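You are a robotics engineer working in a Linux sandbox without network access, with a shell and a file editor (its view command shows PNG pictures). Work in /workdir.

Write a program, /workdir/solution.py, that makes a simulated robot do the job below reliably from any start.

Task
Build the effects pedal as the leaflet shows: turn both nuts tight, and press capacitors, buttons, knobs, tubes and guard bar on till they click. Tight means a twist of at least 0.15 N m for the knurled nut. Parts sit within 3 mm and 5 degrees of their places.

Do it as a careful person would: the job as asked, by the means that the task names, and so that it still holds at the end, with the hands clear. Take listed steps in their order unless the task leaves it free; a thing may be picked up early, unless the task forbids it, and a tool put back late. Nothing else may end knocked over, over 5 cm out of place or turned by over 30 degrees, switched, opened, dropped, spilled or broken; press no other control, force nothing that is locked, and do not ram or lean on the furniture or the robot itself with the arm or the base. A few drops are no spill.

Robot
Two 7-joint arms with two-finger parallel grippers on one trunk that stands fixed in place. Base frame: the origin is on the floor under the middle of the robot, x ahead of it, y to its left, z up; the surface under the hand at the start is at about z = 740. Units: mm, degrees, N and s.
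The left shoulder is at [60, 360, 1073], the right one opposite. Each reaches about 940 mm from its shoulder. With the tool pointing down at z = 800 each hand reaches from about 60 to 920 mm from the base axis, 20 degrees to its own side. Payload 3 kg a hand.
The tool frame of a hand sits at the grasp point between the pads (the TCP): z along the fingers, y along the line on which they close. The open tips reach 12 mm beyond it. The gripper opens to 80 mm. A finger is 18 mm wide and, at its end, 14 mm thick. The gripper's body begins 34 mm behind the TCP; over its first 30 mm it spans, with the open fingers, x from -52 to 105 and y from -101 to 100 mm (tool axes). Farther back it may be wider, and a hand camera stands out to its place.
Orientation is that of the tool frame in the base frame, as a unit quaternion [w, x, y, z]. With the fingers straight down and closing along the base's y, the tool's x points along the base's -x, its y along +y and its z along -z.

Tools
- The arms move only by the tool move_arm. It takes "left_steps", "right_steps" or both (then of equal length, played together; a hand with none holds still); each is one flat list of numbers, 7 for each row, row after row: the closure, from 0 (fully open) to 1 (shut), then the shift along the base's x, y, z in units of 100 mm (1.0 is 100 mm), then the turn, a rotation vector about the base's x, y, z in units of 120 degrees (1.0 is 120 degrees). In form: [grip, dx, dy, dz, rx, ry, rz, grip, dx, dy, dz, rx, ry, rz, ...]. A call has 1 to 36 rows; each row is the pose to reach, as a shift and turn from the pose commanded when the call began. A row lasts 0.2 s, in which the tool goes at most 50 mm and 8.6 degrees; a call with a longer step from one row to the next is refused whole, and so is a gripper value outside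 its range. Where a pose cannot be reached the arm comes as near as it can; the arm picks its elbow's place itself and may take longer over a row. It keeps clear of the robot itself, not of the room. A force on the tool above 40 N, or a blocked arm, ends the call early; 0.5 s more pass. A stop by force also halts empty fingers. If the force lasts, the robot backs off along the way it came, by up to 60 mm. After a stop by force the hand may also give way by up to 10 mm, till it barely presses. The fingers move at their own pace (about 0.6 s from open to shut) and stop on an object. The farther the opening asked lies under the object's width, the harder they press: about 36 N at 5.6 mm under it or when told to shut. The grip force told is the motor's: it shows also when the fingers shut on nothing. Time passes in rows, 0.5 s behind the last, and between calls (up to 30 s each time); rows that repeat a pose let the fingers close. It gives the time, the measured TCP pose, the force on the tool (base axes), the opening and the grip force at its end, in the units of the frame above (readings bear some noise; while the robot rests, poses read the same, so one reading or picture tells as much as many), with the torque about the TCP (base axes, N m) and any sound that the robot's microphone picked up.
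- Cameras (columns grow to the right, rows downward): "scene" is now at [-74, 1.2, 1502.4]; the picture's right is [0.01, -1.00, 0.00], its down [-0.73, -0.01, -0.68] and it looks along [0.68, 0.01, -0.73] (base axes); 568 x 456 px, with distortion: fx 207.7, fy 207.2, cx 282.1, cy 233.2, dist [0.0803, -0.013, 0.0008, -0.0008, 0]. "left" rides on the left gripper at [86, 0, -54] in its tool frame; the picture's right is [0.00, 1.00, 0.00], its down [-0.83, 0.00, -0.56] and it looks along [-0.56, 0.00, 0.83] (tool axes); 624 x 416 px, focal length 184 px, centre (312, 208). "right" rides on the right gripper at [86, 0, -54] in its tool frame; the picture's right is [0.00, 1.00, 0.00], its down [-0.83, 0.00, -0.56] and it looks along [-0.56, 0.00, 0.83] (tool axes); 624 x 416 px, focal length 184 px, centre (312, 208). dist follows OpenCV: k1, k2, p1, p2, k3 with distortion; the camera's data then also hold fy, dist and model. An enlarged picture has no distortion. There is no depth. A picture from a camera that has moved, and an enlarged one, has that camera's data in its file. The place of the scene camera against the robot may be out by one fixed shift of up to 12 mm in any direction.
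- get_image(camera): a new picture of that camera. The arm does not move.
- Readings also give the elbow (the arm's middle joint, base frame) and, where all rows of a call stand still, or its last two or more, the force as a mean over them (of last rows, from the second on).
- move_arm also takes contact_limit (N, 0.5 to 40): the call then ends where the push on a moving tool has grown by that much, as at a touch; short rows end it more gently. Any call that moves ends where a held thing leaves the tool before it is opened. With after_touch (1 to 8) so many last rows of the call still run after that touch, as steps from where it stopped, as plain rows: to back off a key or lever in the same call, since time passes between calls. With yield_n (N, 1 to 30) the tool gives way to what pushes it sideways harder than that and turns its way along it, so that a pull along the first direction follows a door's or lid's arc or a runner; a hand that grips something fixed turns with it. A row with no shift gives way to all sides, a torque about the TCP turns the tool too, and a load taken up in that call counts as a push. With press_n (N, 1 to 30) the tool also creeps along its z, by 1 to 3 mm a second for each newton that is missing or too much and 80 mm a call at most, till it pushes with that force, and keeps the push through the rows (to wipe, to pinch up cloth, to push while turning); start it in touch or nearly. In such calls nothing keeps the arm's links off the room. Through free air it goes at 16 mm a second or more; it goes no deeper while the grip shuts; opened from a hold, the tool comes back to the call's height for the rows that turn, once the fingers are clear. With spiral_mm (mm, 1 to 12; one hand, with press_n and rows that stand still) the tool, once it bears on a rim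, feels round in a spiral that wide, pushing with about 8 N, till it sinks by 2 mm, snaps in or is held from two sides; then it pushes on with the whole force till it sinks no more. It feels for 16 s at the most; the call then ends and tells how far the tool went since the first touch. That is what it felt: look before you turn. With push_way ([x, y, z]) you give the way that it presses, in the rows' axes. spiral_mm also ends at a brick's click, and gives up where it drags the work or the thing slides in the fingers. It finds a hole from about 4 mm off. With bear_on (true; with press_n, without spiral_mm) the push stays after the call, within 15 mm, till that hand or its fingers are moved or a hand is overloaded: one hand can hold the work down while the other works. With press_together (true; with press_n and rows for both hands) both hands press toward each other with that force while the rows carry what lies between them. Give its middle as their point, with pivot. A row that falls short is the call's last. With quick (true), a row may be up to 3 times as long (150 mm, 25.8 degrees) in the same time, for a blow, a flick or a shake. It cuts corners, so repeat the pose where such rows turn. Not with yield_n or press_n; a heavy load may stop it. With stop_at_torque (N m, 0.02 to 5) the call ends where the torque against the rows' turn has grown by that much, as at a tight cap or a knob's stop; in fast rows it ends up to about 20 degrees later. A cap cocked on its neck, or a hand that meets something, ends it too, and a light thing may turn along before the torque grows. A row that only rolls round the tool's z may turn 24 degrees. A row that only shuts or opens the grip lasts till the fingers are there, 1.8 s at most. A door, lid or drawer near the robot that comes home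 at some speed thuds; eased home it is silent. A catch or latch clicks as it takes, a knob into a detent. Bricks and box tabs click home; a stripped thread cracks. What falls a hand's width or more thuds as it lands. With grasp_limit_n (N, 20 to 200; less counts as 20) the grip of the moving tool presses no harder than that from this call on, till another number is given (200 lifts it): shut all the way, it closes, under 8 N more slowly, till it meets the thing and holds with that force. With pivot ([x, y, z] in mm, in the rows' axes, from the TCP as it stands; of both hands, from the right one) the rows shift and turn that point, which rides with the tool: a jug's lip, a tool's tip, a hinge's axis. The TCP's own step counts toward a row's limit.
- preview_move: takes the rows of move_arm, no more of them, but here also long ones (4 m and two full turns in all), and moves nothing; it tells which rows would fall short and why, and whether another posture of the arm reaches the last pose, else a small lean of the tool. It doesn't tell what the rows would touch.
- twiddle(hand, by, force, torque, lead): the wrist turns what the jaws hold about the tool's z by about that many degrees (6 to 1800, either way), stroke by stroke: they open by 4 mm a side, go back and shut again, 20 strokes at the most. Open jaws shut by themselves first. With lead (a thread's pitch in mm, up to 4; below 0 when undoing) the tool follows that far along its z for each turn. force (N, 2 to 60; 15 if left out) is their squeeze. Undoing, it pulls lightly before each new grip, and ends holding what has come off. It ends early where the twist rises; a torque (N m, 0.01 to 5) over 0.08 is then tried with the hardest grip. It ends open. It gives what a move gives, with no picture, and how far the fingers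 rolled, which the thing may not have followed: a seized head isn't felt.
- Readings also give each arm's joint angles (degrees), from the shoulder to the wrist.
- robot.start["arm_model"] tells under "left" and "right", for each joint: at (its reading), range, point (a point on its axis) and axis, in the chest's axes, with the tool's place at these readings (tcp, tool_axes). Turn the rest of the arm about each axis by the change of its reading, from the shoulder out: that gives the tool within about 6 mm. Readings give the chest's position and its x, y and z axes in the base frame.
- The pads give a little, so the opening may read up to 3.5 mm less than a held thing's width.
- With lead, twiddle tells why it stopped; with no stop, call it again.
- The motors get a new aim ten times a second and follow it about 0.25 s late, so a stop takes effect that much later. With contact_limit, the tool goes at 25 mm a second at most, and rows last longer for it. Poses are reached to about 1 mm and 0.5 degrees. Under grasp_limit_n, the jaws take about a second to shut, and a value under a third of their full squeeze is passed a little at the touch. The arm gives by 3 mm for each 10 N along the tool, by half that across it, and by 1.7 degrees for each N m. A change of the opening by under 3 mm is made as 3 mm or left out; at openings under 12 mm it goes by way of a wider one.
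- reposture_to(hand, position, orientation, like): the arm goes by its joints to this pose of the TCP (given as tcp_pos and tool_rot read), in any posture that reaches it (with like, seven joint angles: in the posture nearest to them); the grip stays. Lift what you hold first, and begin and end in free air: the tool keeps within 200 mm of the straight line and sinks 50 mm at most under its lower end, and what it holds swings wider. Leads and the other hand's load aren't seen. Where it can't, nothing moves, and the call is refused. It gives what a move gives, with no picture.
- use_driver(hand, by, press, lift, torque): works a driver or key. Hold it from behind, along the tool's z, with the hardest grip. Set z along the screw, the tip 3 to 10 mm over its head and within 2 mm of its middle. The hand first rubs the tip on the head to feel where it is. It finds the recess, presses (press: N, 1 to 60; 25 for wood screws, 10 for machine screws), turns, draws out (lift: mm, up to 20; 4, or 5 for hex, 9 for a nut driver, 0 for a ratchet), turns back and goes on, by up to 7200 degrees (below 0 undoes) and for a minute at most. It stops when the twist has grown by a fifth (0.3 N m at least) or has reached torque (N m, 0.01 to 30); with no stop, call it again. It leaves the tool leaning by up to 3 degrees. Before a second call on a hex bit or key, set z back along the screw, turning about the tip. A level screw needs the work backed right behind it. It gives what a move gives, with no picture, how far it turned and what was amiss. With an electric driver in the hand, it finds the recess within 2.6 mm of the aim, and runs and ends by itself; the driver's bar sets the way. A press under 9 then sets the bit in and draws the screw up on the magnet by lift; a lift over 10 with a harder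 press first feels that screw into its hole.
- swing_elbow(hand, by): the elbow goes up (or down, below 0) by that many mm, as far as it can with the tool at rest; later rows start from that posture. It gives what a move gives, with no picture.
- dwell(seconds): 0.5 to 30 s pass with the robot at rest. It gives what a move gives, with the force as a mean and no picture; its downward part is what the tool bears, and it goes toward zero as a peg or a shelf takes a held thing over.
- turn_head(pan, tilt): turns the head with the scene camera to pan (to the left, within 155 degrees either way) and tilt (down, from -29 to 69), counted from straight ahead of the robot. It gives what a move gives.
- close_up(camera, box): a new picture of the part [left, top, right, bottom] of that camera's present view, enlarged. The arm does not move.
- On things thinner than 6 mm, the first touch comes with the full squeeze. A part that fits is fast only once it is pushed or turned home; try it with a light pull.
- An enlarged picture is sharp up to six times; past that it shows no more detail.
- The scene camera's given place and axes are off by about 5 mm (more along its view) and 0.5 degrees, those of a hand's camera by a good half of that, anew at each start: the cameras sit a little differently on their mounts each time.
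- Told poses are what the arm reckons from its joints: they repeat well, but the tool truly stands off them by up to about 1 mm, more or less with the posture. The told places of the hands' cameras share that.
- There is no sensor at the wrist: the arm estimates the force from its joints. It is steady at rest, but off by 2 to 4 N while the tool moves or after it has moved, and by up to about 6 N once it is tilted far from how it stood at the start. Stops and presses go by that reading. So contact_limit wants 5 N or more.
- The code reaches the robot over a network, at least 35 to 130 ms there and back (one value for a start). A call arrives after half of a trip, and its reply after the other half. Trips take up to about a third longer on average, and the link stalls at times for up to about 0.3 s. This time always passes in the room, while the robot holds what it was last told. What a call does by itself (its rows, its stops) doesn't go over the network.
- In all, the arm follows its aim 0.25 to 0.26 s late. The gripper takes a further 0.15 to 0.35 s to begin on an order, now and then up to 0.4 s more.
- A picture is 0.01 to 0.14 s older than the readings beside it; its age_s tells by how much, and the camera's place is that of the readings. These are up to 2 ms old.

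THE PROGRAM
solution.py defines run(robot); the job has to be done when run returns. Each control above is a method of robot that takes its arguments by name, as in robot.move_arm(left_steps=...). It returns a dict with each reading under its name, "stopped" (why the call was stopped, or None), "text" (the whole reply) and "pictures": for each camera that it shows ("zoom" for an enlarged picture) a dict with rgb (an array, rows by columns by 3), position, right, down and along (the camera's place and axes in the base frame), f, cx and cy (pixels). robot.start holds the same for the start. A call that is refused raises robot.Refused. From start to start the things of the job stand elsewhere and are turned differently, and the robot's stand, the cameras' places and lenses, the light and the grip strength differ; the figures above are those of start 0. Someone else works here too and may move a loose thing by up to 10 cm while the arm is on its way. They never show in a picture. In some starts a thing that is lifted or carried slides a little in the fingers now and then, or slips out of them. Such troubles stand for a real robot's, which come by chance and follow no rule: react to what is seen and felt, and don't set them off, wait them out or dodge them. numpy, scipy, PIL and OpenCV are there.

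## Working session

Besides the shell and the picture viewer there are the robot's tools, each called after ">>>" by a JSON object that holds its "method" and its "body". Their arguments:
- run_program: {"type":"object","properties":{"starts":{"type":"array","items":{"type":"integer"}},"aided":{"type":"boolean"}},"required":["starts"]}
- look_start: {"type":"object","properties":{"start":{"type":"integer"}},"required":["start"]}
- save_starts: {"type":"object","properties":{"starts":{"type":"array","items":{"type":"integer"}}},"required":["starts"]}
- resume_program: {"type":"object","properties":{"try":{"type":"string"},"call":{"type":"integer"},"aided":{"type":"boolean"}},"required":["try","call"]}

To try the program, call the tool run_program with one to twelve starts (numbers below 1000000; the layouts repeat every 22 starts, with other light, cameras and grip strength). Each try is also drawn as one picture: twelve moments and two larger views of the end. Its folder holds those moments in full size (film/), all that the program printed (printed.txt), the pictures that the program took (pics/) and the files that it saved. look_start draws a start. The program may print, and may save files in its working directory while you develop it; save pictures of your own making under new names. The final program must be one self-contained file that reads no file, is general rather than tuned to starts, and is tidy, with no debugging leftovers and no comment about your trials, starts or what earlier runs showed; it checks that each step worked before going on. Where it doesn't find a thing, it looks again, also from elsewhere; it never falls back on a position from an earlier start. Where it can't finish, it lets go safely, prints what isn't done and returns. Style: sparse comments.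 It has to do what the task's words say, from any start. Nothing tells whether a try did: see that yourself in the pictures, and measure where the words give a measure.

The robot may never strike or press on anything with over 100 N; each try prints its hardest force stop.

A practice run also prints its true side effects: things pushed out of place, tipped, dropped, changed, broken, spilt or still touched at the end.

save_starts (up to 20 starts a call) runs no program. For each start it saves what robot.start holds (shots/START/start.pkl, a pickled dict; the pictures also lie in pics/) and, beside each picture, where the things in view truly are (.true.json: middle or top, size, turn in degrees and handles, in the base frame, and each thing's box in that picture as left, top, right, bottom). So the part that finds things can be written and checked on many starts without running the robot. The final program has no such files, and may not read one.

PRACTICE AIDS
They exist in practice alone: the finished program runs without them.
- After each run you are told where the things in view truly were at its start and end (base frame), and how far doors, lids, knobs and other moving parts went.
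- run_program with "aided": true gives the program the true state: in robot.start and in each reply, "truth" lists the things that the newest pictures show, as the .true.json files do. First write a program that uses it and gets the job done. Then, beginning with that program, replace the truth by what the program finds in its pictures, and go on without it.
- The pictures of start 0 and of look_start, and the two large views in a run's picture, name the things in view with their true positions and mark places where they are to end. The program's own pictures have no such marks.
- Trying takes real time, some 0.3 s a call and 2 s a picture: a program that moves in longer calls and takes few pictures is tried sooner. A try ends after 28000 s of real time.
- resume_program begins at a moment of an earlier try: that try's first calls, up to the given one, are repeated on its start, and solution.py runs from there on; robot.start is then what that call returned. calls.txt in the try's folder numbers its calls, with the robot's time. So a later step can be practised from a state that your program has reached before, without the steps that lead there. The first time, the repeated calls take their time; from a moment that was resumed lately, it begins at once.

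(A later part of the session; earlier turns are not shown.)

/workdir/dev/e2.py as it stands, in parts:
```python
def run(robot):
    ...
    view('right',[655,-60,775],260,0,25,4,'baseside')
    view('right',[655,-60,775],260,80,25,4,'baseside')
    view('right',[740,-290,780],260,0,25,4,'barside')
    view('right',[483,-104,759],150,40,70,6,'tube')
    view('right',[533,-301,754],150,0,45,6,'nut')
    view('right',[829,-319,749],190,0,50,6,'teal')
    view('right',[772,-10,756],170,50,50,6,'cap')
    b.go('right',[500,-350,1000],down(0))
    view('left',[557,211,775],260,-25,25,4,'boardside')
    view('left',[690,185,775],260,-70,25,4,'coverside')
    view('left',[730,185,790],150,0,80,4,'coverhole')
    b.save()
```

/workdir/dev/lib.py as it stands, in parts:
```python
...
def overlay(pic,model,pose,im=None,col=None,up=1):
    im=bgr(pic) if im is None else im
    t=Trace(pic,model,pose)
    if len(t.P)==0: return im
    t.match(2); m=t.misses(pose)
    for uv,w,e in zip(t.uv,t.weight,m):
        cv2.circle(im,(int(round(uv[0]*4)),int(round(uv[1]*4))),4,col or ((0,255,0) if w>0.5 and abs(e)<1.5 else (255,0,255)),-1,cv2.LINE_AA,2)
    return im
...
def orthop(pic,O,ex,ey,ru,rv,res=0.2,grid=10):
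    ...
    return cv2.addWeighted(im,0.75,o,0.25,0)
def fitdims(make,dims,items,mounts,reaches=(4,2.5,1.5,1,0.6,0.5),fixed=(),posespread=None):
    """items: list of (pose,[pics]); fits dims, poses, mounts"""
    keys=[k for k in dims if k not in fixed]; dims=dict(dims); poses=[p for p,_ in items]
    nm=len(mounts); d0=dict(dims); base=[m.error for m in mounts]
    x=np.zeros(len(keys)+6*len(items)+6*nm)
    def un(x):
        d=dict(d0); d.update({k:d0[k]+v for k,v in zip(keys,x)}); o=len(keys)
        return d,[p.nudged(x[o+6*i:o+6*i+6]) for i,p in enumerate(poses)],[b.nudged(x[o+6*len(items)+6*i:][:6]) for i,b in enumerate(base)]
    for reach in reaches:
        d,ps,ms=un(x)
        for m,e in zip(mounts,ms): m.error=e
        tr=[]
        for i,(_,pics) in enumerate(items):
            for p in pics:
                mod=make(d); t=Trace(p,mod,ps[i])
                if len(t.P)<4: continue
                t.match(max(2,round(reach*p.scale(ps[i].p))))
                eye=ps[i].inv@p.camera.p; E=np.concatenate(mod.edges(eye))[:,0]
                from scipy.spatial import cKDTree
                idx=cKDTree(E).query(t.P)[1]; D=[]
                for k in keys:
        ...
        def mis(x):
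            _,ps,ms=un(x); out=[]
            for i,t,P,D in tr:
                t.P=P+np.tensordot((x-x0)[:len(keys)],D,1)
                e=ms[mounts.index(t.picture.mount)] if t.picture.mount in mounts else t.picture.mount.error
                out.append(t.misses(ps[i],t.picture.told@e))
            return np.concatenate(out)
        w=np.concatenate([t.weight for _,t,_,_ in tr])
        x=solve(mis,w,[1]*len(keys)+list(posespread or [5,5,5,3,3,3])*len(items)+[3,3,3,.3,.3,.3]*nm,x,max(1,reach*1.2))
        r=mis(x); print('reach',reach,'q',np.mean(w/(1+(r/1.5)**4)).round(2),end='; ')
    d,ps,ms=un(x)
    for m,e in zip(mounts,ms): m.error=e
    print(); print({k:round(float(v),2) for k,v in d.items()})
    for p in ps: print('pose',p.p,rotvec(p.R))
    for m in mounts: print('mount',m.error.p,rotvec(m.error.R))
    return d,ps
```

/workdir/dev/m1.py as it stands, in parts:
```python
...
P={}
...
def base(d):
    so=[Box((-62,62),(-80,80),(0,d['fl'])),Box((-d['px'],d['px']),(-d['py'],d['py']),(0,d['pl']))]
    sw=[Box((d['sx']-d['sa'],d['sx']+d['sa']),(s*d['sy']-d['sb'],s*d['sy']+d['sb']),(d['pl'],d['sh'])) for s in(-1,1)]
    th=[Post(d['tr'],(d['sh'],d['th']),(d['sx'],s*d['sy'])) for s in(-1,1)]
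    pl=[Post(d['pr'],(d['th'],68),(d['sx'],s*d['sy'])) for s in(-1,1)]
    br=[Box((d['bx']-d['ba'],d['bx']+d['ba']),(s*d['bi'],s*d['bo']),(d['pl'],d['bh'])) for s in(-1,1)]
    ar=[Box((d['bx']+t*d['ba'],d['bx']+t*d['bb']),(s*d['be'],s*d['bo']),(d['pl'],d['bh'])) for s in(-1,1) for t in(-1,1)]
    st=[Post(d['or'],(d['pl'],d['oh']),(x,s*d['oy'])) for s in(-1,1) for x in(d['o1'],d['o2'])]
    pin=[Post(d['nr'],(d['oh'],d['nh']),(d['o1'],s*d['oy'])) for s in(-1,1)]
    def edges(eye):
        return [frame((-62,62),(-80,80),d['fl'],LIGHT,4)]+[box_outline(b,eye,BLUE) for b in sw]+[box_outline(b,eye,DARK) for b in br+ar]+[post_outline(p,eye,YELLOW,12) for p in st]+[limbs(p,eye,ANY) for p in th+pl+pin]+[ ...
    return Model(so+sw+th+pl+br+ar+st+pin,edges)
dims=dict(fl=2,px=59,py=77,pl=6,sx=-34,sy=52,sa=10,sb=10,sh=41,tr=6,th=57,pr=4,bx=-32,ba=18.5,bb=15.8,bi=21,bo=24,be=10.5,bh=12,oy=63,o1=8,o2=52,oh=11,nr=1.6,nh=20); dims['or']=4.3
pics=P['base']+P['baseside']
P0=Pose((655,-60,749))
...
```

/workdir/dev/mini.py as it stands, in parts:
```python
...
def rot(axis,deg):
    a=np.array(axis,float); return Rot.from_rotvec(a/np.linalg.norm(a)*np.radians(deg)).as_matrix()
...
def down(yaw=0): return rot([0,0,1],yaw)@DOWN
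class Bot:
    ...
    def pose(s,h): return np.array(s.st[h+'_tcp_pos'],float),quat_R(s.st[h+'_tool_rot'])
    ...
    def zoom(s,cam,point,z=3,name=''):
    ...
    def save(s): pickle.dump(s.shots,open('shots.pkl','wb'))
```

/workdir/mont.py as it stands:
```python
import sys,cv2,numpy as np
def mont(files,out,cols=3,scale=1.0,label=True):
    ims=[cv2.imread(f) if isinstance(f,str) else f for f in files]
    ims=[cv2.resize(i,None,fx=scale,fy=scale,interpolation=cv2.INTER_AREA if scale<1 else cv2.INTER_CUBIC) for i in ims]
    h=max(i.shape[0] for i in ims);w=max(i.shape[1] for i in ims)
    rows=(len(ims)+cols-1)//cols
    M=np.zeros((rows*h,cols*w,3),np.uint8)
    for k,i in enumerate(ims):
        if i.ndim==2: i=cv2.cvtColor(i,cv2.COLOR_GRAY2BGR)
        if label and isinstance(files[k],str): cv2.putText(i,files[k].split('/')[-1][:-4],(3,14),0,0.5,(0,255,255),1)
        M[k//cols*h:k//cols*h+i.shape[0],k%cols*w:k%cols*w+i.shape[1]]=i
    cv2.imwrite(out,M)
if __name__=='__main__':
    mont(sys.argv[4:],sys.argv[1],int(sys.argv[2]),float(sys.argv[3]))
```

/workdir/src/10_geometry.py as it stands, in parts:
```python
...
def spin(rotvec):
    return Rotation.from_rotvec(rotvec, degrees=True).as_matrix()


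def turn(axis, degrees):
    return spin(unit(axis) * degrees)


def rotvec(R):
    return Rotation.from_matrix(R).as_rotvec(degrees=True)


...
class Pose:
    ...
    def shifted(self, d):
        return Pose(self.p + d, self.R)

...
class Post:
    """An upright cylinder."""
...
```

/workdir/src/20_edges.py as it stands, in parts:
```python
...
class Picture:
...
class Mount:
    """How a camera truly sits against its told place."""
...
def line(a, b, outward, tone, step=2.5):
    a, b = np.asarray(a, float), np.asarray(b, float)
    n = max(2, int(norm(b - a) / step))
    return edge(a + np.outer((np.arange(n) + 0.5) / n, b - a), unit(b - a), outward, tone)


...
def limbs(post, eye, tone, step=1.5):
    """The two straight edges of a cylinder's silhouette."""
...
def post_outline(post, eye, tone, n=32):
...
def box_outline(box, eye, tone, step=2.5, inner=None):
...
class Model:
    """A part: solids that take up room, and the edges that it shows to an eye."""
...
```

View /tmp/m.png

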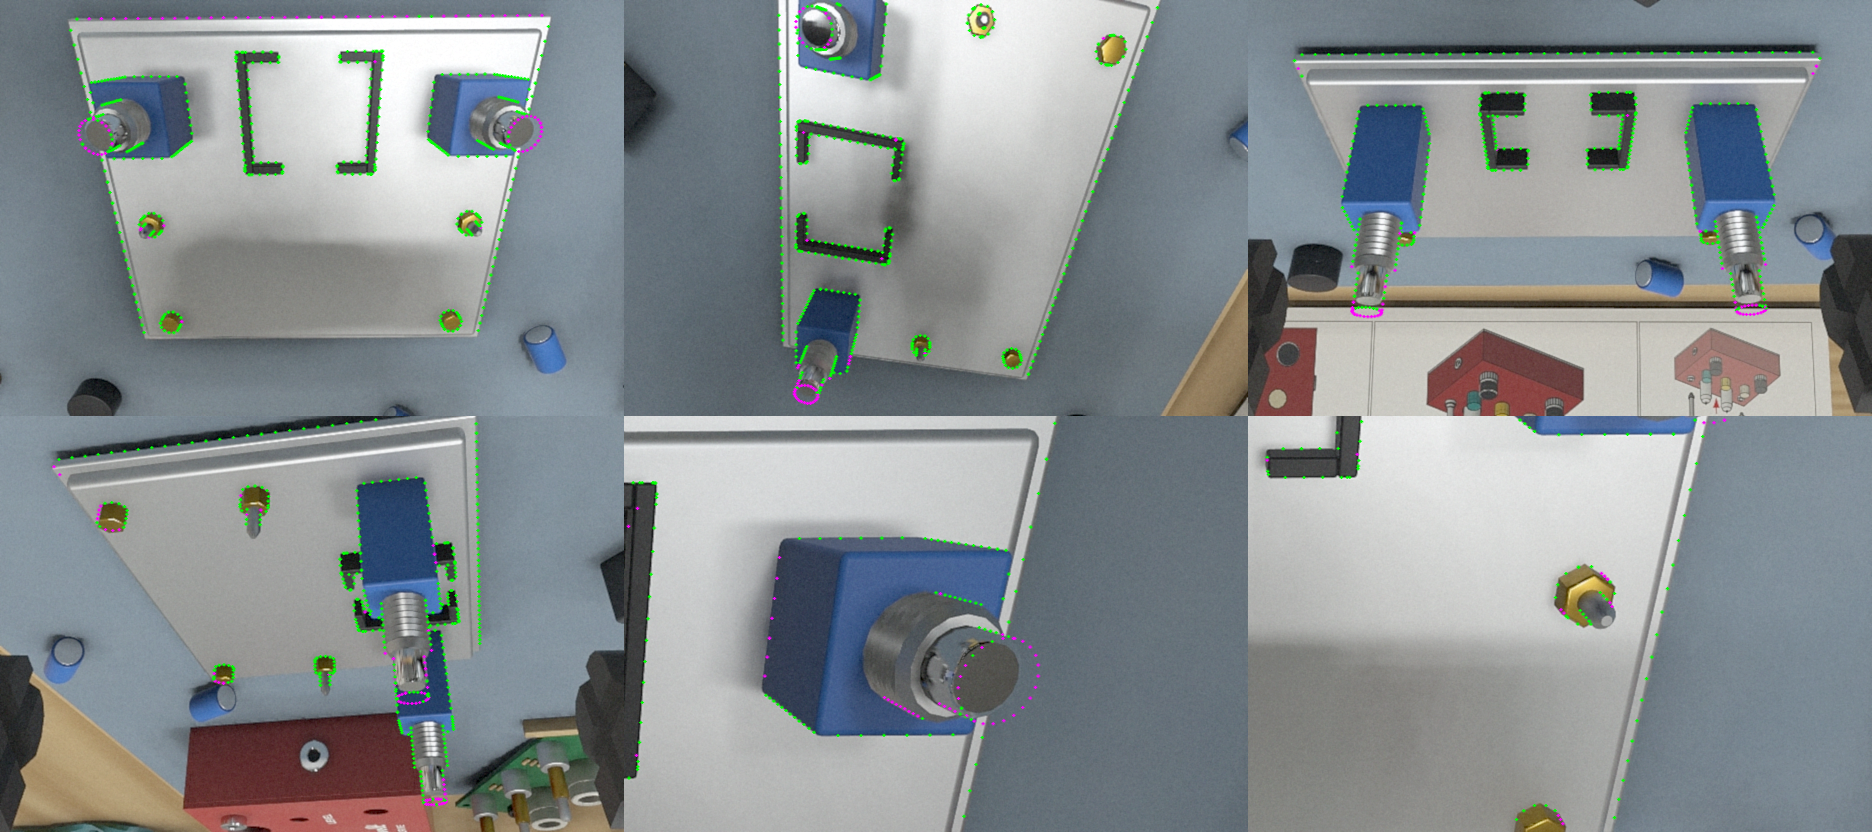

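```bash
cd /workdir; cat > dev/m2.py <<'E'
from lib import *
S=pickle.load(open('/workdir/runs/004_start0/shots.pkl','rb'))+pickle.load(open('/workdir/runs/005_start0/shots.pkl','rb'))
M={'left':Mount(),'right':Mount()}
M['right'].error=Pose(*pickle.load(open('/tmp/mr.pkl','rb')))
own=[s for s in S if s['name'].startswith('own') and len(s['name'])>3]
for s in own:
    p=Picture(s,M['right']); tool=Pose(*s['rightp']); rel=tool.inv@p.told
    print(s['name'],rel.p,rel.R[:,2].round(4)*100,(tool.inv@p.camera).p)
ims=[]
for i in (1,2,4):
    s=own[i]; p=Picture(s,M['right']); tool=Pose(*s['rightp']); w=float(s['name'][3:])
    ims.append(orthop(p,tool@vec(8.75,w/2,0),tool.R@Y,tool.R@Z,(-10,25),(-25,20),0.08,5))
for i in (1,2,4):
    s=own[i]; p=Picture(s,M['right']); tool=Pose(*s['rightp']); w=float(s['name'][3:])
    ims.append(orthop(p,tool@vec(0,w/2,-6.4),tool.R@Y,tool.R@X,(-10,25),(-15,15),0.08,5))
mont(ims,'/tmp/m.png',3)
E
cd dev; python3 m2.py
```

```text
own80.0 [ 85.69  -0.09 -53.84] [-56.06  -0.1   82.81] [ 89.54  -0.09 -53.5 ]
own80.0 [ 85.69  -0.09 -53.84] [-56.06  -0.1   82.81] [ 89.54  -0.09 -53.5 ]
own40.0 [ 85.69  -0.09 -53.84] [-56.07  -0.1   82.8 ] [ 89.54  -0.09 -53.5 ]
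own15.9 [ 85.69  -0.09 -53.74] [-56.06  -0.1   82.81] [ 89.54  -0.09 -53.4 ]
own0.0 [ 85.69  -0.09 -53.74] [-56.06  -0.1   82.81] [ 89.54  -0.09 -53.4 ]
```

View /tmp/m.png

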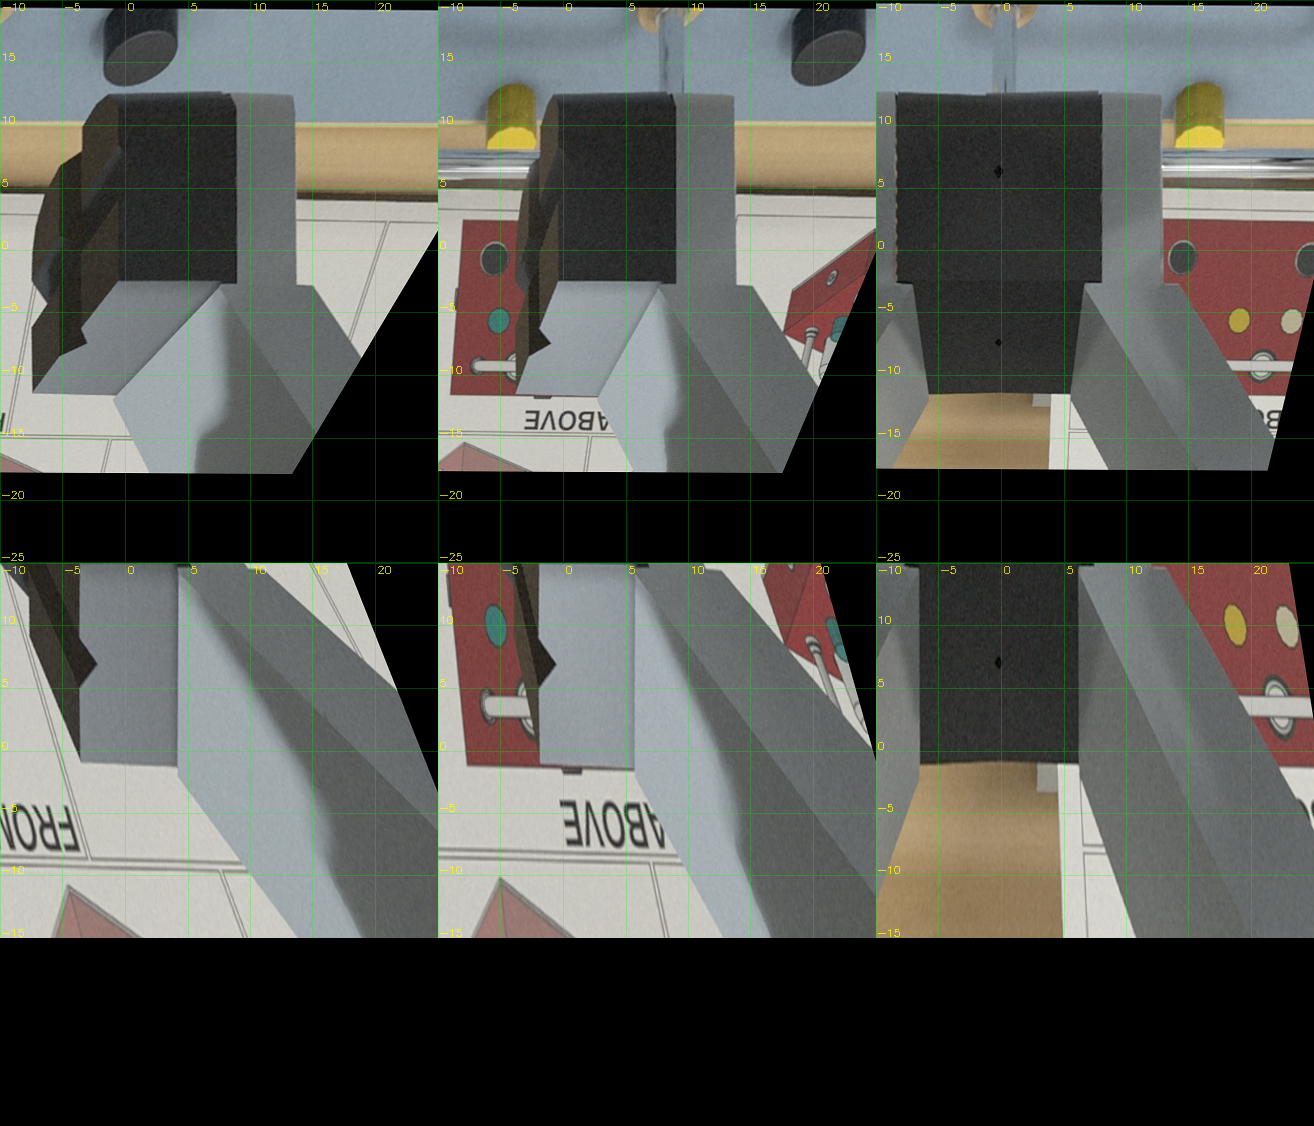

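```bash
cd /workdir; cat > dev/m3.py <<'E'
from lib import *
S=pickle.load(open('/workdir/runs/004_start0/shots.pkl','rb'))+pickle.load(open('/workdir/runs/005_start0/shots.pkl','rb'))
M={'left':Mount(),'right':Mount()}
pad=[s for s in S if s['name']=='pad']; hand=[s for s in S if s['name']=='hand']
ims=[]
s=pad[0]; p=Picture(s,M['left']); tool=Pose(*s['rightp']); print((tool.inv@p.told).p)
ims.append(orthop(p,tool@vec(0,54,0),tool.R@X,tool.R@Z,(-25,25),(-30,20),0.1,5))
s=pad[3]; p=Picture(s,M['left']); tool=Pose(*s['rightp']); sg=np.sign((tool.inv@p.told).p[0]); print((tool.inv@p.told).p)
ims.append(orthop(p,tool@vec(sg*8.75,0,0),tool.R@Y,tool.R@Z,(-40,40),(-40,20),0.12,5))
s=hand[1]; p=Picture(s,M['left']); tool=Pose(*s['rightp']); print((tool.inv@p.told).p)
ims.append(orthop(p,tool@vec(0,12,0),tool.R@X,tool.R@Z,(-70,120),(-130,20),0.3,10))
s=hand[2]; p=Picture(s,M['left']); tool=Pose(*s['rightp']); print((tool.inv@p.told).p)
ims.append(orthop(p,tool@vec(-20,0,0),tool.R@Y,tool.R@Z,(-130,130),(-180,20),0.4,20))
mont(ims,'/tmp/m.png',2)
E
cd dev; python3 m3.py
```

```text
[  0.4 289.9  41.5]
[-290.16    0.66   40.79]
[  3.2  381.33  61.48]
[-380.51   -1.52   62.64]
```

View /tmp/m.png

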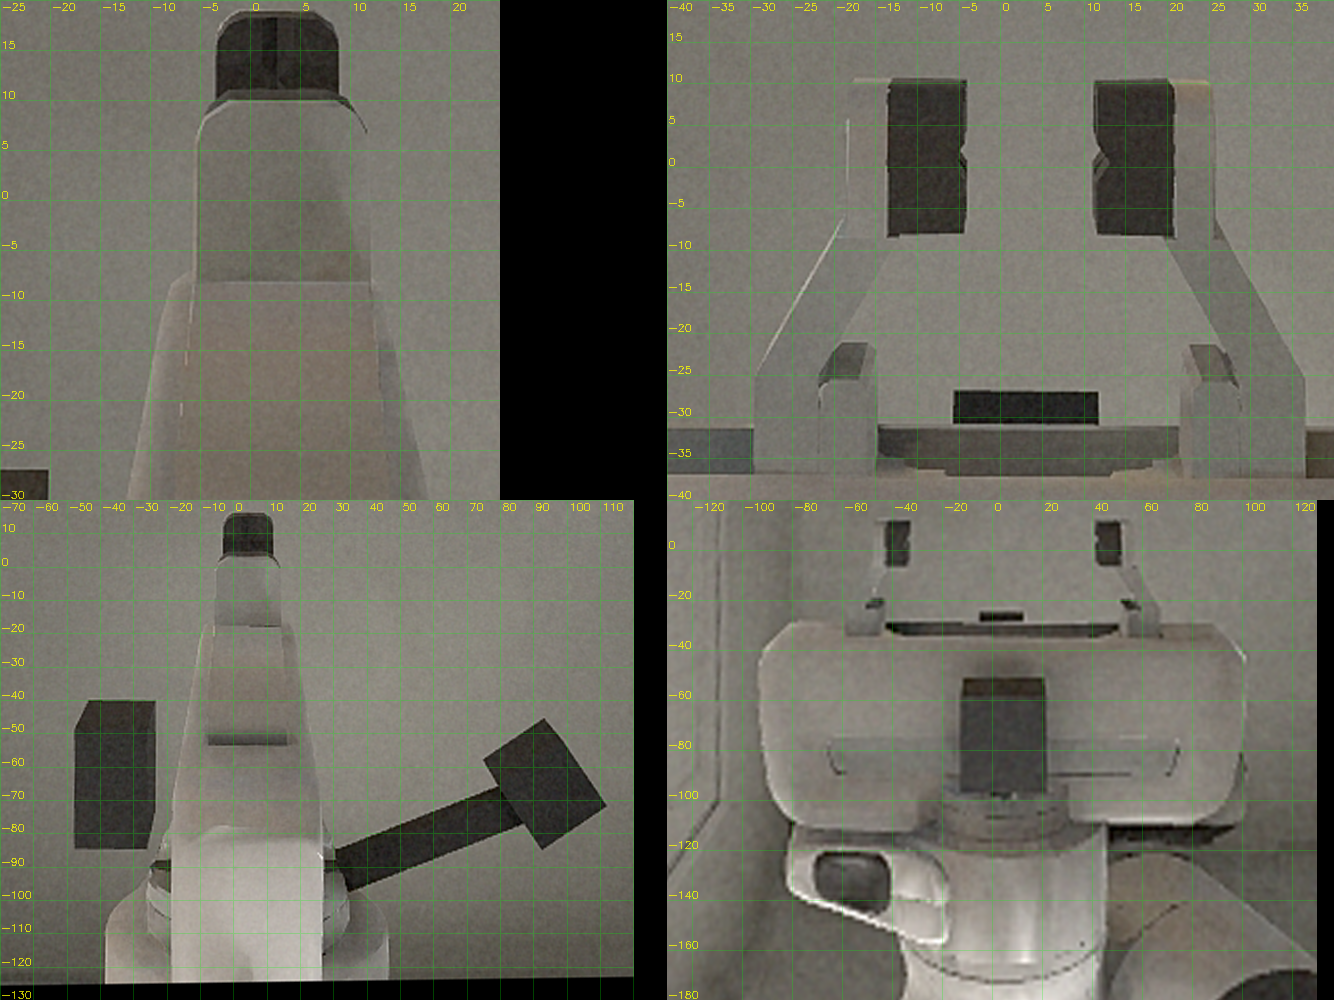

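```bash
cd /workdir; python3 - <<'E'
s=open('dev/lib.py').read()
s=s.replace("def fitdims(make,dims,items,mounts,reaches=(4,2.5,1.5,1,0.6,0.5),fixed=(),posespread=None):","def fitdims(dims,items,mounts,reaches=(4,2.5,1.5,1,0.6,0.5),fixed=()):")
s=s.replace("poses=[p for p,_ in items]","poses=[i[1] for i in items]").replace("for i,(_,pics) in enumerate(items):","for i,(make,_,pics,_) in enumerate(items):")
s=s.replace("list(posespread or [5,5,5,3,3,3])*len(items)","[v for i in items for v in i[3]]")
s=s.replace("for p in ps: print('pose',p.p,rotvec(p.R))","for p,i in zip(ps,items):\n        if i[3][0]>.01: print('pose',p.p,rotvec(p.R))")
open('dev/lib.py','w').write(s)
E
cat > dev/m4.py <<'E'
exec(open('m1.py').read().split("pics=P['base']")[0].replace("rim(d['pr'],68,ANY,p.at)","rim(d['pr']-.4,d['top'],ANY,p.at)").replace("(d['th'],68)","(d['th'],d['top'])"))
dims.update({'fl': 4.5, 'pl': 12.4, 'sx': -36.05, 'sy': 51.89, 'sa': 9.83, 'sb': 9.63, 'sh': 45.3, 'th': 59.0,'top':68, 'bx': -34.07, 'bi': 20.68, 'bo': 23.41, 'be': 10.13, 'bh': 19, 'oy': 62.43, 'o1': 3.91, 'o2': 47.85, 'oh': 17.1, 'nr': 1.97, 'nh': 25.0})
dims.update(pt=9.4,mt=14.1,tz=11.2,py0=0)
def pads(w):
    def make(d):
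        E=[]
        for s in(-1,1):
            a=s*(w/2+d['py0']); b=s*(w/2+d['pt']); c=s*(w/2+d['mt'])
            E+=[line((8.75,b,-5),(8.75,b,6),s*Y,DARK,.7),line((8.75,c,-5),(8.75,c,6),s*Y,ANY,.7),line((7.1,a+s,d['tz']),(7.1,c-s,d['tz']),Z,ANY,.7),
                line((8.75,a+s,-6.4),(8.75,b-2*s,-6.4),Z,ANY,.7),line((-8.75,a+s,-6.4),(-8.75,b-2*s,-6.4),-X,ANY,.7)]
            if w>30: E+=[line((3,a,-6.4),(8,a,-6.4),-s*Y,ANY,.7),line((-8,a,-6.4),(-3,a,-6.4),-s*Y,ANY,.7)]
        return Model([],lambda eye:E)
    return make
own=[s for s in S if s['name'].startswith('own') and len(s['name'])>3]
e=Pose(*pickle.load(open('/tmp/mr.pkl','rb'))); M['right'].error=e.shifted(-3.9*vec(0,-.56,.83))
items=[(pads(float(s['name'][3:])),Pose(*s['rightp']),[Picture(s,M['right'])],[.001]*6) for s in own]
pics=P['base']+P['baseside']+P['based']
items=[(base,Pose((655,-60,749)),pics,[2,2,2,.1,.1,.3])]+items
d,ps=fitdims(dims,items,[M['right']],fixed=('px','py','th','nh'),reaches=(2,1.5,1,.6,.5))
ims=[overlay(i[2][0],i[0](d),p) for i,p in list(zip(items,ps))[1:3]]
b=ps[0]
ims.append(orthop(P['baseside'][0],b@vec(-36,52,0),-Y,Z,(-20,20),(35,75),0.1,5))
ims.append(orthop(P['baseside'][1],b@vec(4,-62.5,0),X,Z,(-20,20),(0,40),0.1,5))
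pickle.dump((M['right'].error.p,M['right'].error.R),open('/tmp/mr2.pkl','wb'))
def cover(d):
    so=[Box((-62,62),(-80,80),(0,d['h']))]+[Post(d['gr'],(d['h'],d['gh']),(d['gx'],s*d['gy'])) for s in(-1,1)]
    def edges(eye):
        return [box_outline(so[0],eye,RED,4)]+[rim(d['r1'],d['h'],-RED,(d['x1'],s*d['y1'])) for s in(-1,1)]+[rim(d['r2'],d['h'],-RED,(d['x2'],s*d['y2']),16) for s in(-1,0,1)]+[rim(d['r3'],d['h'],-RED,(d['x3'],s*d['y3']),36) for s in(-1,1)]+[rim(d['gr'],d['gh'],-RED,p.at) for p in so[1:]]+[rim(d['gi'],d['gh'],DARK,p.at,12) for p in so[1:]]
    return Model(so,edges)
cd=dict(h=42,gr=7,gh=47,gx=38,gy=58,gi=3.4,r1=6.8,x1=-36,y1=52,r2=5.3,x2=6,y2=44,r3=12.2,x3=40,y3=24)
cp=P['cover']+P['coverside']+P['coverhole']
d,ps=fitdims(cd,[(cover,Pose((690,185,749)),cp,[2,2,.2,.1,.1,.5])],[M['left']],fixed=list(cd),reaches=(5,3,2,1))
d,ps=fitdims(cd,[(cover,ps[0],cp,[2,2,.2,.1,.1,.5])],[M['left']],reaches=(2,1.5,1,.6,.5))
ims.append(overlay(cp[3],cover(d),ps[0]))
def board(d):
    pl=Box((-28,28),(-68,68),(0,d['t']))
    so=[Post(d['sr'],(d['t'],d['sh']),(d['sx'],s*d['sy'])) for s in(-1,1)]
    po=[Post(d['pr'],(d['t'],d['ph']),(d['px'],s*d['py'])) for s in(-1,0,1)]
    bu=[Post(d['br'],(d['ph'],d['bh']),p.at) for p in po]; sh=[Post(d['hr'],(d['bh'],d['top']),p.at) for p in po]
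    ri=[Post(d['cr'],(d['t'],d['ch']),(d['cx'],s*d['cy'])) for s in(-1,1)]
    def edges(eye):
        return [box_outline(pl,eye,GREEN)]+[post_outline(p,eye,ANY) for p in so+po+sh]+[limbs(p,eye,YELLOW) for p in bu]+[rim(d['si'],d['sh'],DARK,p.at) for p in so]+[post_outline(p,eye,-GREEN) for p in ri]+[rim(d['ci'],d['ch'],GREEN,p.at) for p in ri]+[rim(d['or'],d['t'],-GREEN,(d['ox'],s*d['oy']),12) for s in(-1,1)]
    return Model([pl]+so+po+bu+sh+ri,edges)
bd=dict(t=1.6,sr=11,sh=19,sx=12,sy=24,si=7,pr=8,ph=11,px=-20,py=44,br=4,bh=30,hr=3,top=43,cr=10,ch=5,cx=12,cy=54,ci=7.6,ox=-22,oy=62.5); bd['or']=2.7
bp=P['board']+P['boardside']
best=max((Fit(board(bd),Pose(vec(557,211,777)-R@vec(0,0,21.5),R),bp,[5,5,5,5,5,5],(4,3,2,1)) for R in [turn(Z,153)@spin(vec(a,b,0)) for a,b in((5,0),(-5,0),(0,5),(0,-5))]),key=lambda f:f.quality)
d,ps=fitdims(bd,[(board,best.pose,bp,[2,2,2,2,2,2])],[],reaches=(3,2,1.5,1,.6,.5))
ims+=[overlay(bp[i],board(d),ps[0]) for i in(0,3)]
ims.append(orthop(bp[3],ps[0]@vec(d['px'],0,0),ps[0].R@Y,ps[0].R@Z,(-25,25),(0,48),0.115,5))
ims.append(orthop(bp[3],ps[0]@vec(d['sx'],24,0),ps[0].R@Y,ps[0].R@Z,(-20,45),(-5,30),0.115,5))
mont(ims,'/tmp/m.png',3)
E
cd dev; time python3 m4.py
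```

```text
reach 2 q 0.76; reach 1.5 q 0.84; reach 1 q 0.86; reach 0.6 q 0.87; reach 0.5 q 0.87; 
{'fl': 5.07, 'px': 59.0, 'py': 77.0, 'pl': 11.94, 'sx': -36.22, 'sy': 52.17, 'sa': 9.87, 'sb': 9.69, 'sh': 44.94, 'tr': 5.98, 'th': 59.0, 'pr': 3.68, 'bx': -34.23, 'ba': 18.53, 'bb': 15.73, 'bi': 20.76, 'bo': 23.54, 'be': 10.16, 'bh': 18.55, 'oy': 62.71, 'o1': 3.91, 'o2': 48.01, 'oh': 17.05, 'nr': 1.98, 'nh': 25.0, 'or': 4.06, 'top': 68.78, 'pt': 9.32, 'mt': 14.05, 'tz': 10.05, 'py0': -0.21}
pose [655.97 -59.93 749.18] [-0.04  0.01  0.08]
mount [ 0.2  -1.45 -5.59] [0.2  0.18 0.14]
reach 5 q 0.49; reach 3 q 0.68; reach 2 q 0.7; reach 1 q 0.69; 
{'h': 42.0, 'gr': 7.0, 'gh': 47.0, 'gx': 38.0, 'gy': 58.0, 'gi': 3.4, 'r1': 6.8, 'x1': -36.0, 'y1': 52.0, 'r2': 5.3, 'x2': 6.0, 'y2': 44.0, 'r3': 12.2, 'x3': 40.0, 'y3': 24.0}
pose [689.17 185.26 748.91] [0.06 0.09 0.12]
mount [ 0.98 -1.29 -4.76] [0.18 0.42 0.09]
reach 2 q 0.87; reach 1.5 q 0.91; reach 1 q 0.9; reach 0.6 q 0.9; reach 0.5 q 0.9; 
{'h': 41.51, 'gr': 6.96, 'gh': 46.41, 'gx': 39.93, 'gy': 57.92, 'gi': 3.5, 'r1': 6.77, 'x1': -36.03, 'y1': 51.96, 'r2': 5.38, 'x2': 6.95, 'y2': 44.01, 'r3': 12.39, 'x3': 40.02, 'y3': 24.04}
pose [689.09 185.31 749.  ] [0.09 0.13 0.06]
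mount [ 1.25 -1.48 -4.43] [0.19 0.35 0.09]
reach 3 q 0.73; reach 2 q 0.79; reach 1.5 q 0.8; reach 1 q 0.82; reach 0.6 q 0.82; reach 0.5 q 0.82; 
{'t': 2.38, 'sr': 10.89, 'sh': 22.09, 'sx': 13.78, 'sy': 24.04, 'si': 7.11, 'pr': 7.79, 'ph': 14.45, 'px': -19.12, 'py': 43.92, 'br': 4.41, 'bh': 31.39, 'hr': 2.82, 'top': 41.72, 'cr': 9.63, 'ch': 6.9, 'cx': 13.67, 'cy': 53.12, 'ci': 7.51, 'ox': -22.08, 'oy': 62.31, 'or': 2.66}
pose [556.2  213.23 756.21] [  1.22  -6.6  153.12]
real	0m15.384s
user	0m16.581s
sys	0m0.501s
```

View /tmp/m.png

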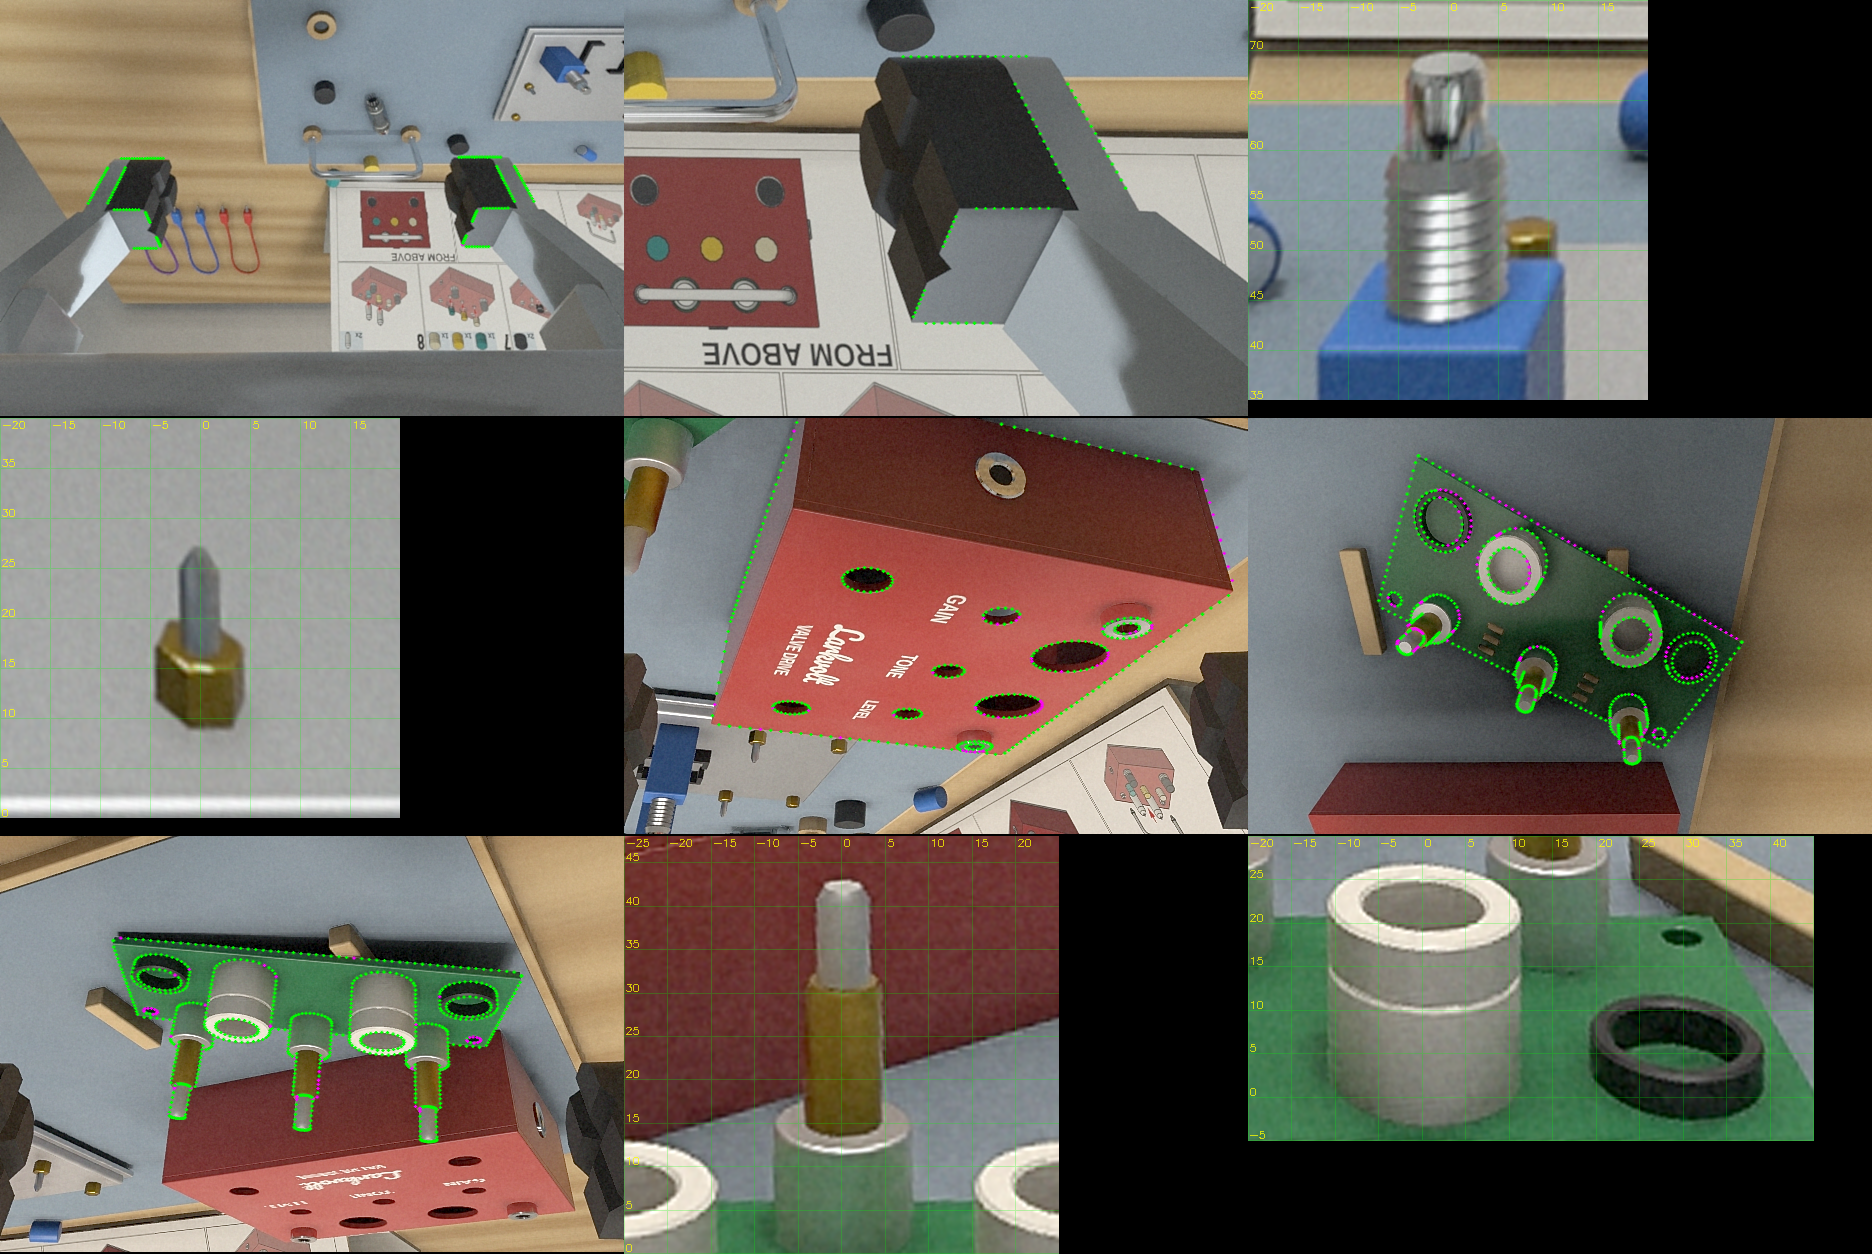

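```bash
cd /workdir
cat > dev/e3.py <<'E'
LOG=open('log.txt','w')
def run(robot):
    b=Bot(robot)
    def say(tag,r,h):
        skip=('left_','right_','chest','head','t:')
        extra=[l for l in r['text'].split('\n') if not l.startswith(skip) and 'joints allow' not in l]
        print(tag,r[h+'_tcp_pos'],'F',r[h+'_contact_force'],'w',r[h+'_width'],'g',r[h+'_grip_force'],extra,file=LOG,flush=True)
    def T(name):
        r=robot.get_image(camera='scene')
        o=[t for t in r['truth'] if name in t['name']]
        print('   truth',[(t['name'],t['centre'],t['yaw'],t['tilt']) for t in o],file=LOG,flush=True); return o
    def go(tag,h,p=None,R=None,w=None,**kw):
        r=b.go(h,p,R,grip=None if w is None else 1-w/80,**kw); say(tag,r,h); return r
    def fine(tag,h,p,R):
        go(tag,h,p,R); go(tag+' fine',h,p,R)
    B=np.array([605,-10,749.])
    go('park','right',[450,-400,1000],down(0))
    # base movable?
    h='left'
    go('a',h,B+[-36,52,120],down(0),w=40); go('a',h,B+[-36,52,45],down(0)); go('grip',h,w=0,hold=4)
    go('pull',h,B+[-46,52,45],down(0),step=2); go('open',h,w=40,hold=3); go('up',h,B+[-46,52,120],down(0))
    B=np.array(T('base')[0]['centre'])-[0,0,34]
    # board by the sockets
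    c=np.array(T('board')[0]['centre'])-[0,0,21.5]
    go('a',h,c+[14,0,100],down(0),w=80); fine('a',h,c+[14,0,40],down(0)); go('dn',h,c+[14,0,20],down(0),step=5); go('grip',h,w=0,hold=5)
    go('up',h,c+[14,0,110],down(0),step=15); T('board')
    go('over',h,B+[40,0,110],down(0),step=25); fine('over',h,B+[40,0,17+20+14],down(0)); b.zoom(h,B+[10,0,25],2.5,'board')
    go('dn',h,B+[40,0,17+20-3],down(0),step=2,contact_limit=6)
    go('open',h,w=80,hold=3); go('up',h,B+[40,0,120],down(0)); T('board')
    # handover of a capacitor
    go('park',h,[450,400,1000],down(0))
    t=min(T('capacitor'),key=lambda t:t['centre'][1]); c=np.array(t['centre'])
    g='right'
    go('a',g,c+[0,0,80],down(t['yaw']),w=30); b.zoom(g,c,6,'cap')
    t=min(T('capacitor'),key=lambda t:t['centre'][1]); c=np.array(t['centre']); R=down(t['yaw'])
    go('a',g,c+[0,0,80],R); go('dn',g,c+[0,0,6.5]+R@[5,0,0],R,step=15); go('grip',g,w=0,hold=4); go('up',g,c+[0,0,150],R,step=20)
    p,R=b.pose(g); b.zoom(g,p,6,'held')
    H=np.array([480,0,920.])
    RG=rot([1,0,0],45)@down(-90); RT=rot([1,0,0],-45)@down(90)
    print(RG.round(2),RT.round(2),file=LOG)
    go('hg',g,H+[0,-80,0],down(-90)); fine('hg',g,H,RG); print(b.st['right_joint angles'],b.st['right_joint angles'],file=LOG)
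    pt=H+RG@[-23,0,5.5]
    go('ht',h,pt+[0,120,60],down(90),w=30); fine('ht',h,pt-RT@[0,0,40],RT); print(b.st['left_joint angles'],file=LOG)
    b.zoom(h,H,5,'hand1'); b.zoom('scene',H,4,'hand1')
    go('in',h,pt,RT,step=5)
    b.zoom(h,H,5,'hand2'); b.zoom(g,H,5,'hand2')
    go('grip',h,w=0,hold=4); go('open',g,w=30,hold=3); go('out',h,pt-RT@[0,0,40],RT,step=10); b.zoom(h,b.pose(h)[0],6,'held')
    go('park',g,[450,-400,1000],down(0))
    go('over',h,B+[40,53,150],down(90)); fine('over',h,B+[40,53,19+23+10],down(90));  b.zoom(h,B+[40,53,30],5,'cap over')
    go('press',h,hold=2,press_n=20,spiral_mm=3); T('capacitor')
    go('open',h,w=24,hold=3); go('up',h,B+[40,53,150],down(90)); T('capacitor')
    # cover
    c=np.array(T('cover')[0]['centre'])-[0,0,23]
    hp=np.array([56.5,24,41.5+12-7.5])
    go('a',h,c+hp+[0,0,60],down(90),w=19); go('a',h,c+hp+[0,0,12],down(90)); fine('a',h,c+hp+[0,0,12],down(90)); b.zoom(h,c+hp,5,'cover')
    go('dn',h,c+hp,down(90),step=2,contact_limit=6); go('grip',h,w=0,hold=4); go('up',h,c+hp+[0,0,90],down(90),step=10); T('cover'); b.zoom(h,c+hp+[0,0,90],2,'cover')
    go('over',h,B+hp+[0,0,90],down(90),step=15); fine('over',h,B+hp+[0,0,75],down(90)); b.zoom('scene',B+[0,0,60],6,'cover')
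    go('dn',h,B+hp+[0,0,3],down(90),step=3,contact_limit=7); T('cover'); b.zoom('scene',B+[0,0,60],6,'cover')
    go('open',h,w=19,hold=3); go('up',h,B+hp+[0,0,90],down(90),step=10); T('cover')
    b.save()
E
cat dev/mini.py dev/e3.py > solution.py
```

```text
(no output)
```

>>> {"method": "run_program", "body": {"starts": [14], "aided": true}}

```text
start 14: the program ran to its end; ended at 108 s after 80 calls; force stops 2, the hardest at 47 N; side effects: none; picture: runs/006_start14/film.png
truly, at the start (base frame, mm): circuit board middle [500.0, 235.0, 778.0], turned -90.0 degrees; transformer middle [426.0, 60.0, 761.0], turned 135.0 degrees; pedal cover middle [640.0, 235.0, 772.0], turned -90.0 degrees; blue capacitor middle [557.0, 128.0, 756.0], turned 40.0 degrees; blue capacitor middle [639.0, -190.0, 756.0], turned 91.0 degrees; knurled nut middle [457.0, 120.0, 754.0], turned -40.0 degrees; knurled nut middle [704.0, -94.0, 754.0], turned 100.0 degrees; foot button middle [428.0, -43.0, 756.0], turned 3.0 degrees; foot button middle [703.0, -8.0, 756.0], turned -161.0 degrees; cream knob middle [731.0, -226.0, 757.0], turned 178.0 degrees; yellow knob middle [416.0, -233.0, 757.0], turned -129.0 degrees; teal knob middle [732.0, 129.0, 757.0], turned -60.0 degrees; amplifier tube middle [591.0, -241.0, 759.0], turned 3.0 degrees; amplifier tube middle [498.0, -247.0, 759.0], turned 88.0 degrees; guard bar middle [690.0, -240.0, 783.0], turned -90.0 degrees; pedal base middle [605.0, -10.0, 783.0], turned -90.0 degrees
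truly, at the end (base frame, mm): circuit board middle [623.0, -9.0, 787.0], turned -90.0 degrees; transformer middle [426.0, 60.0, 761.0], turned 135.0 degrees; pedal cover middle [640.0, 235.0, 772.0], turned -90.0 degrees; blue capacitor middle [557.0, 128.0, 756.0], turned 40.0 degrees; blue capacitor middle [639.0, -190.0, 756.0], turned 91.0 degrees; knurled nut middle [457.0, 120.0, 754.0], turned -40.0 degrees; knurled nut middle [704.0, -94.0, 754.0], turned 100.0 degrees; foot button middle [428.0, -43.0, 756.0], turned 3.0 degrees; foot button middle [703.0, -8.0, 756.0], turned -161.0 degrees; cream knob middle [731.0, -226.0, 757.0], turned 178.0 degrees; yellow knob middle [416.0, -233.0, 757.0], turned -129.0 degrees; teal knob middle [732.0, 129.0, 757.0], turned -60.0 degrees; amplifier tube middle [591.0, -241.0, 759.0], turned 3.0 degrees; amplifier tube middle [498.0, -247.0, 759.0], turned 88.0 degrees; guard bar middle [690.0, -240.0, 783.0], turned -90.0 degrees; pedal base middle [597.0, -9.0, 783.0], turned -90.0 degrees
```

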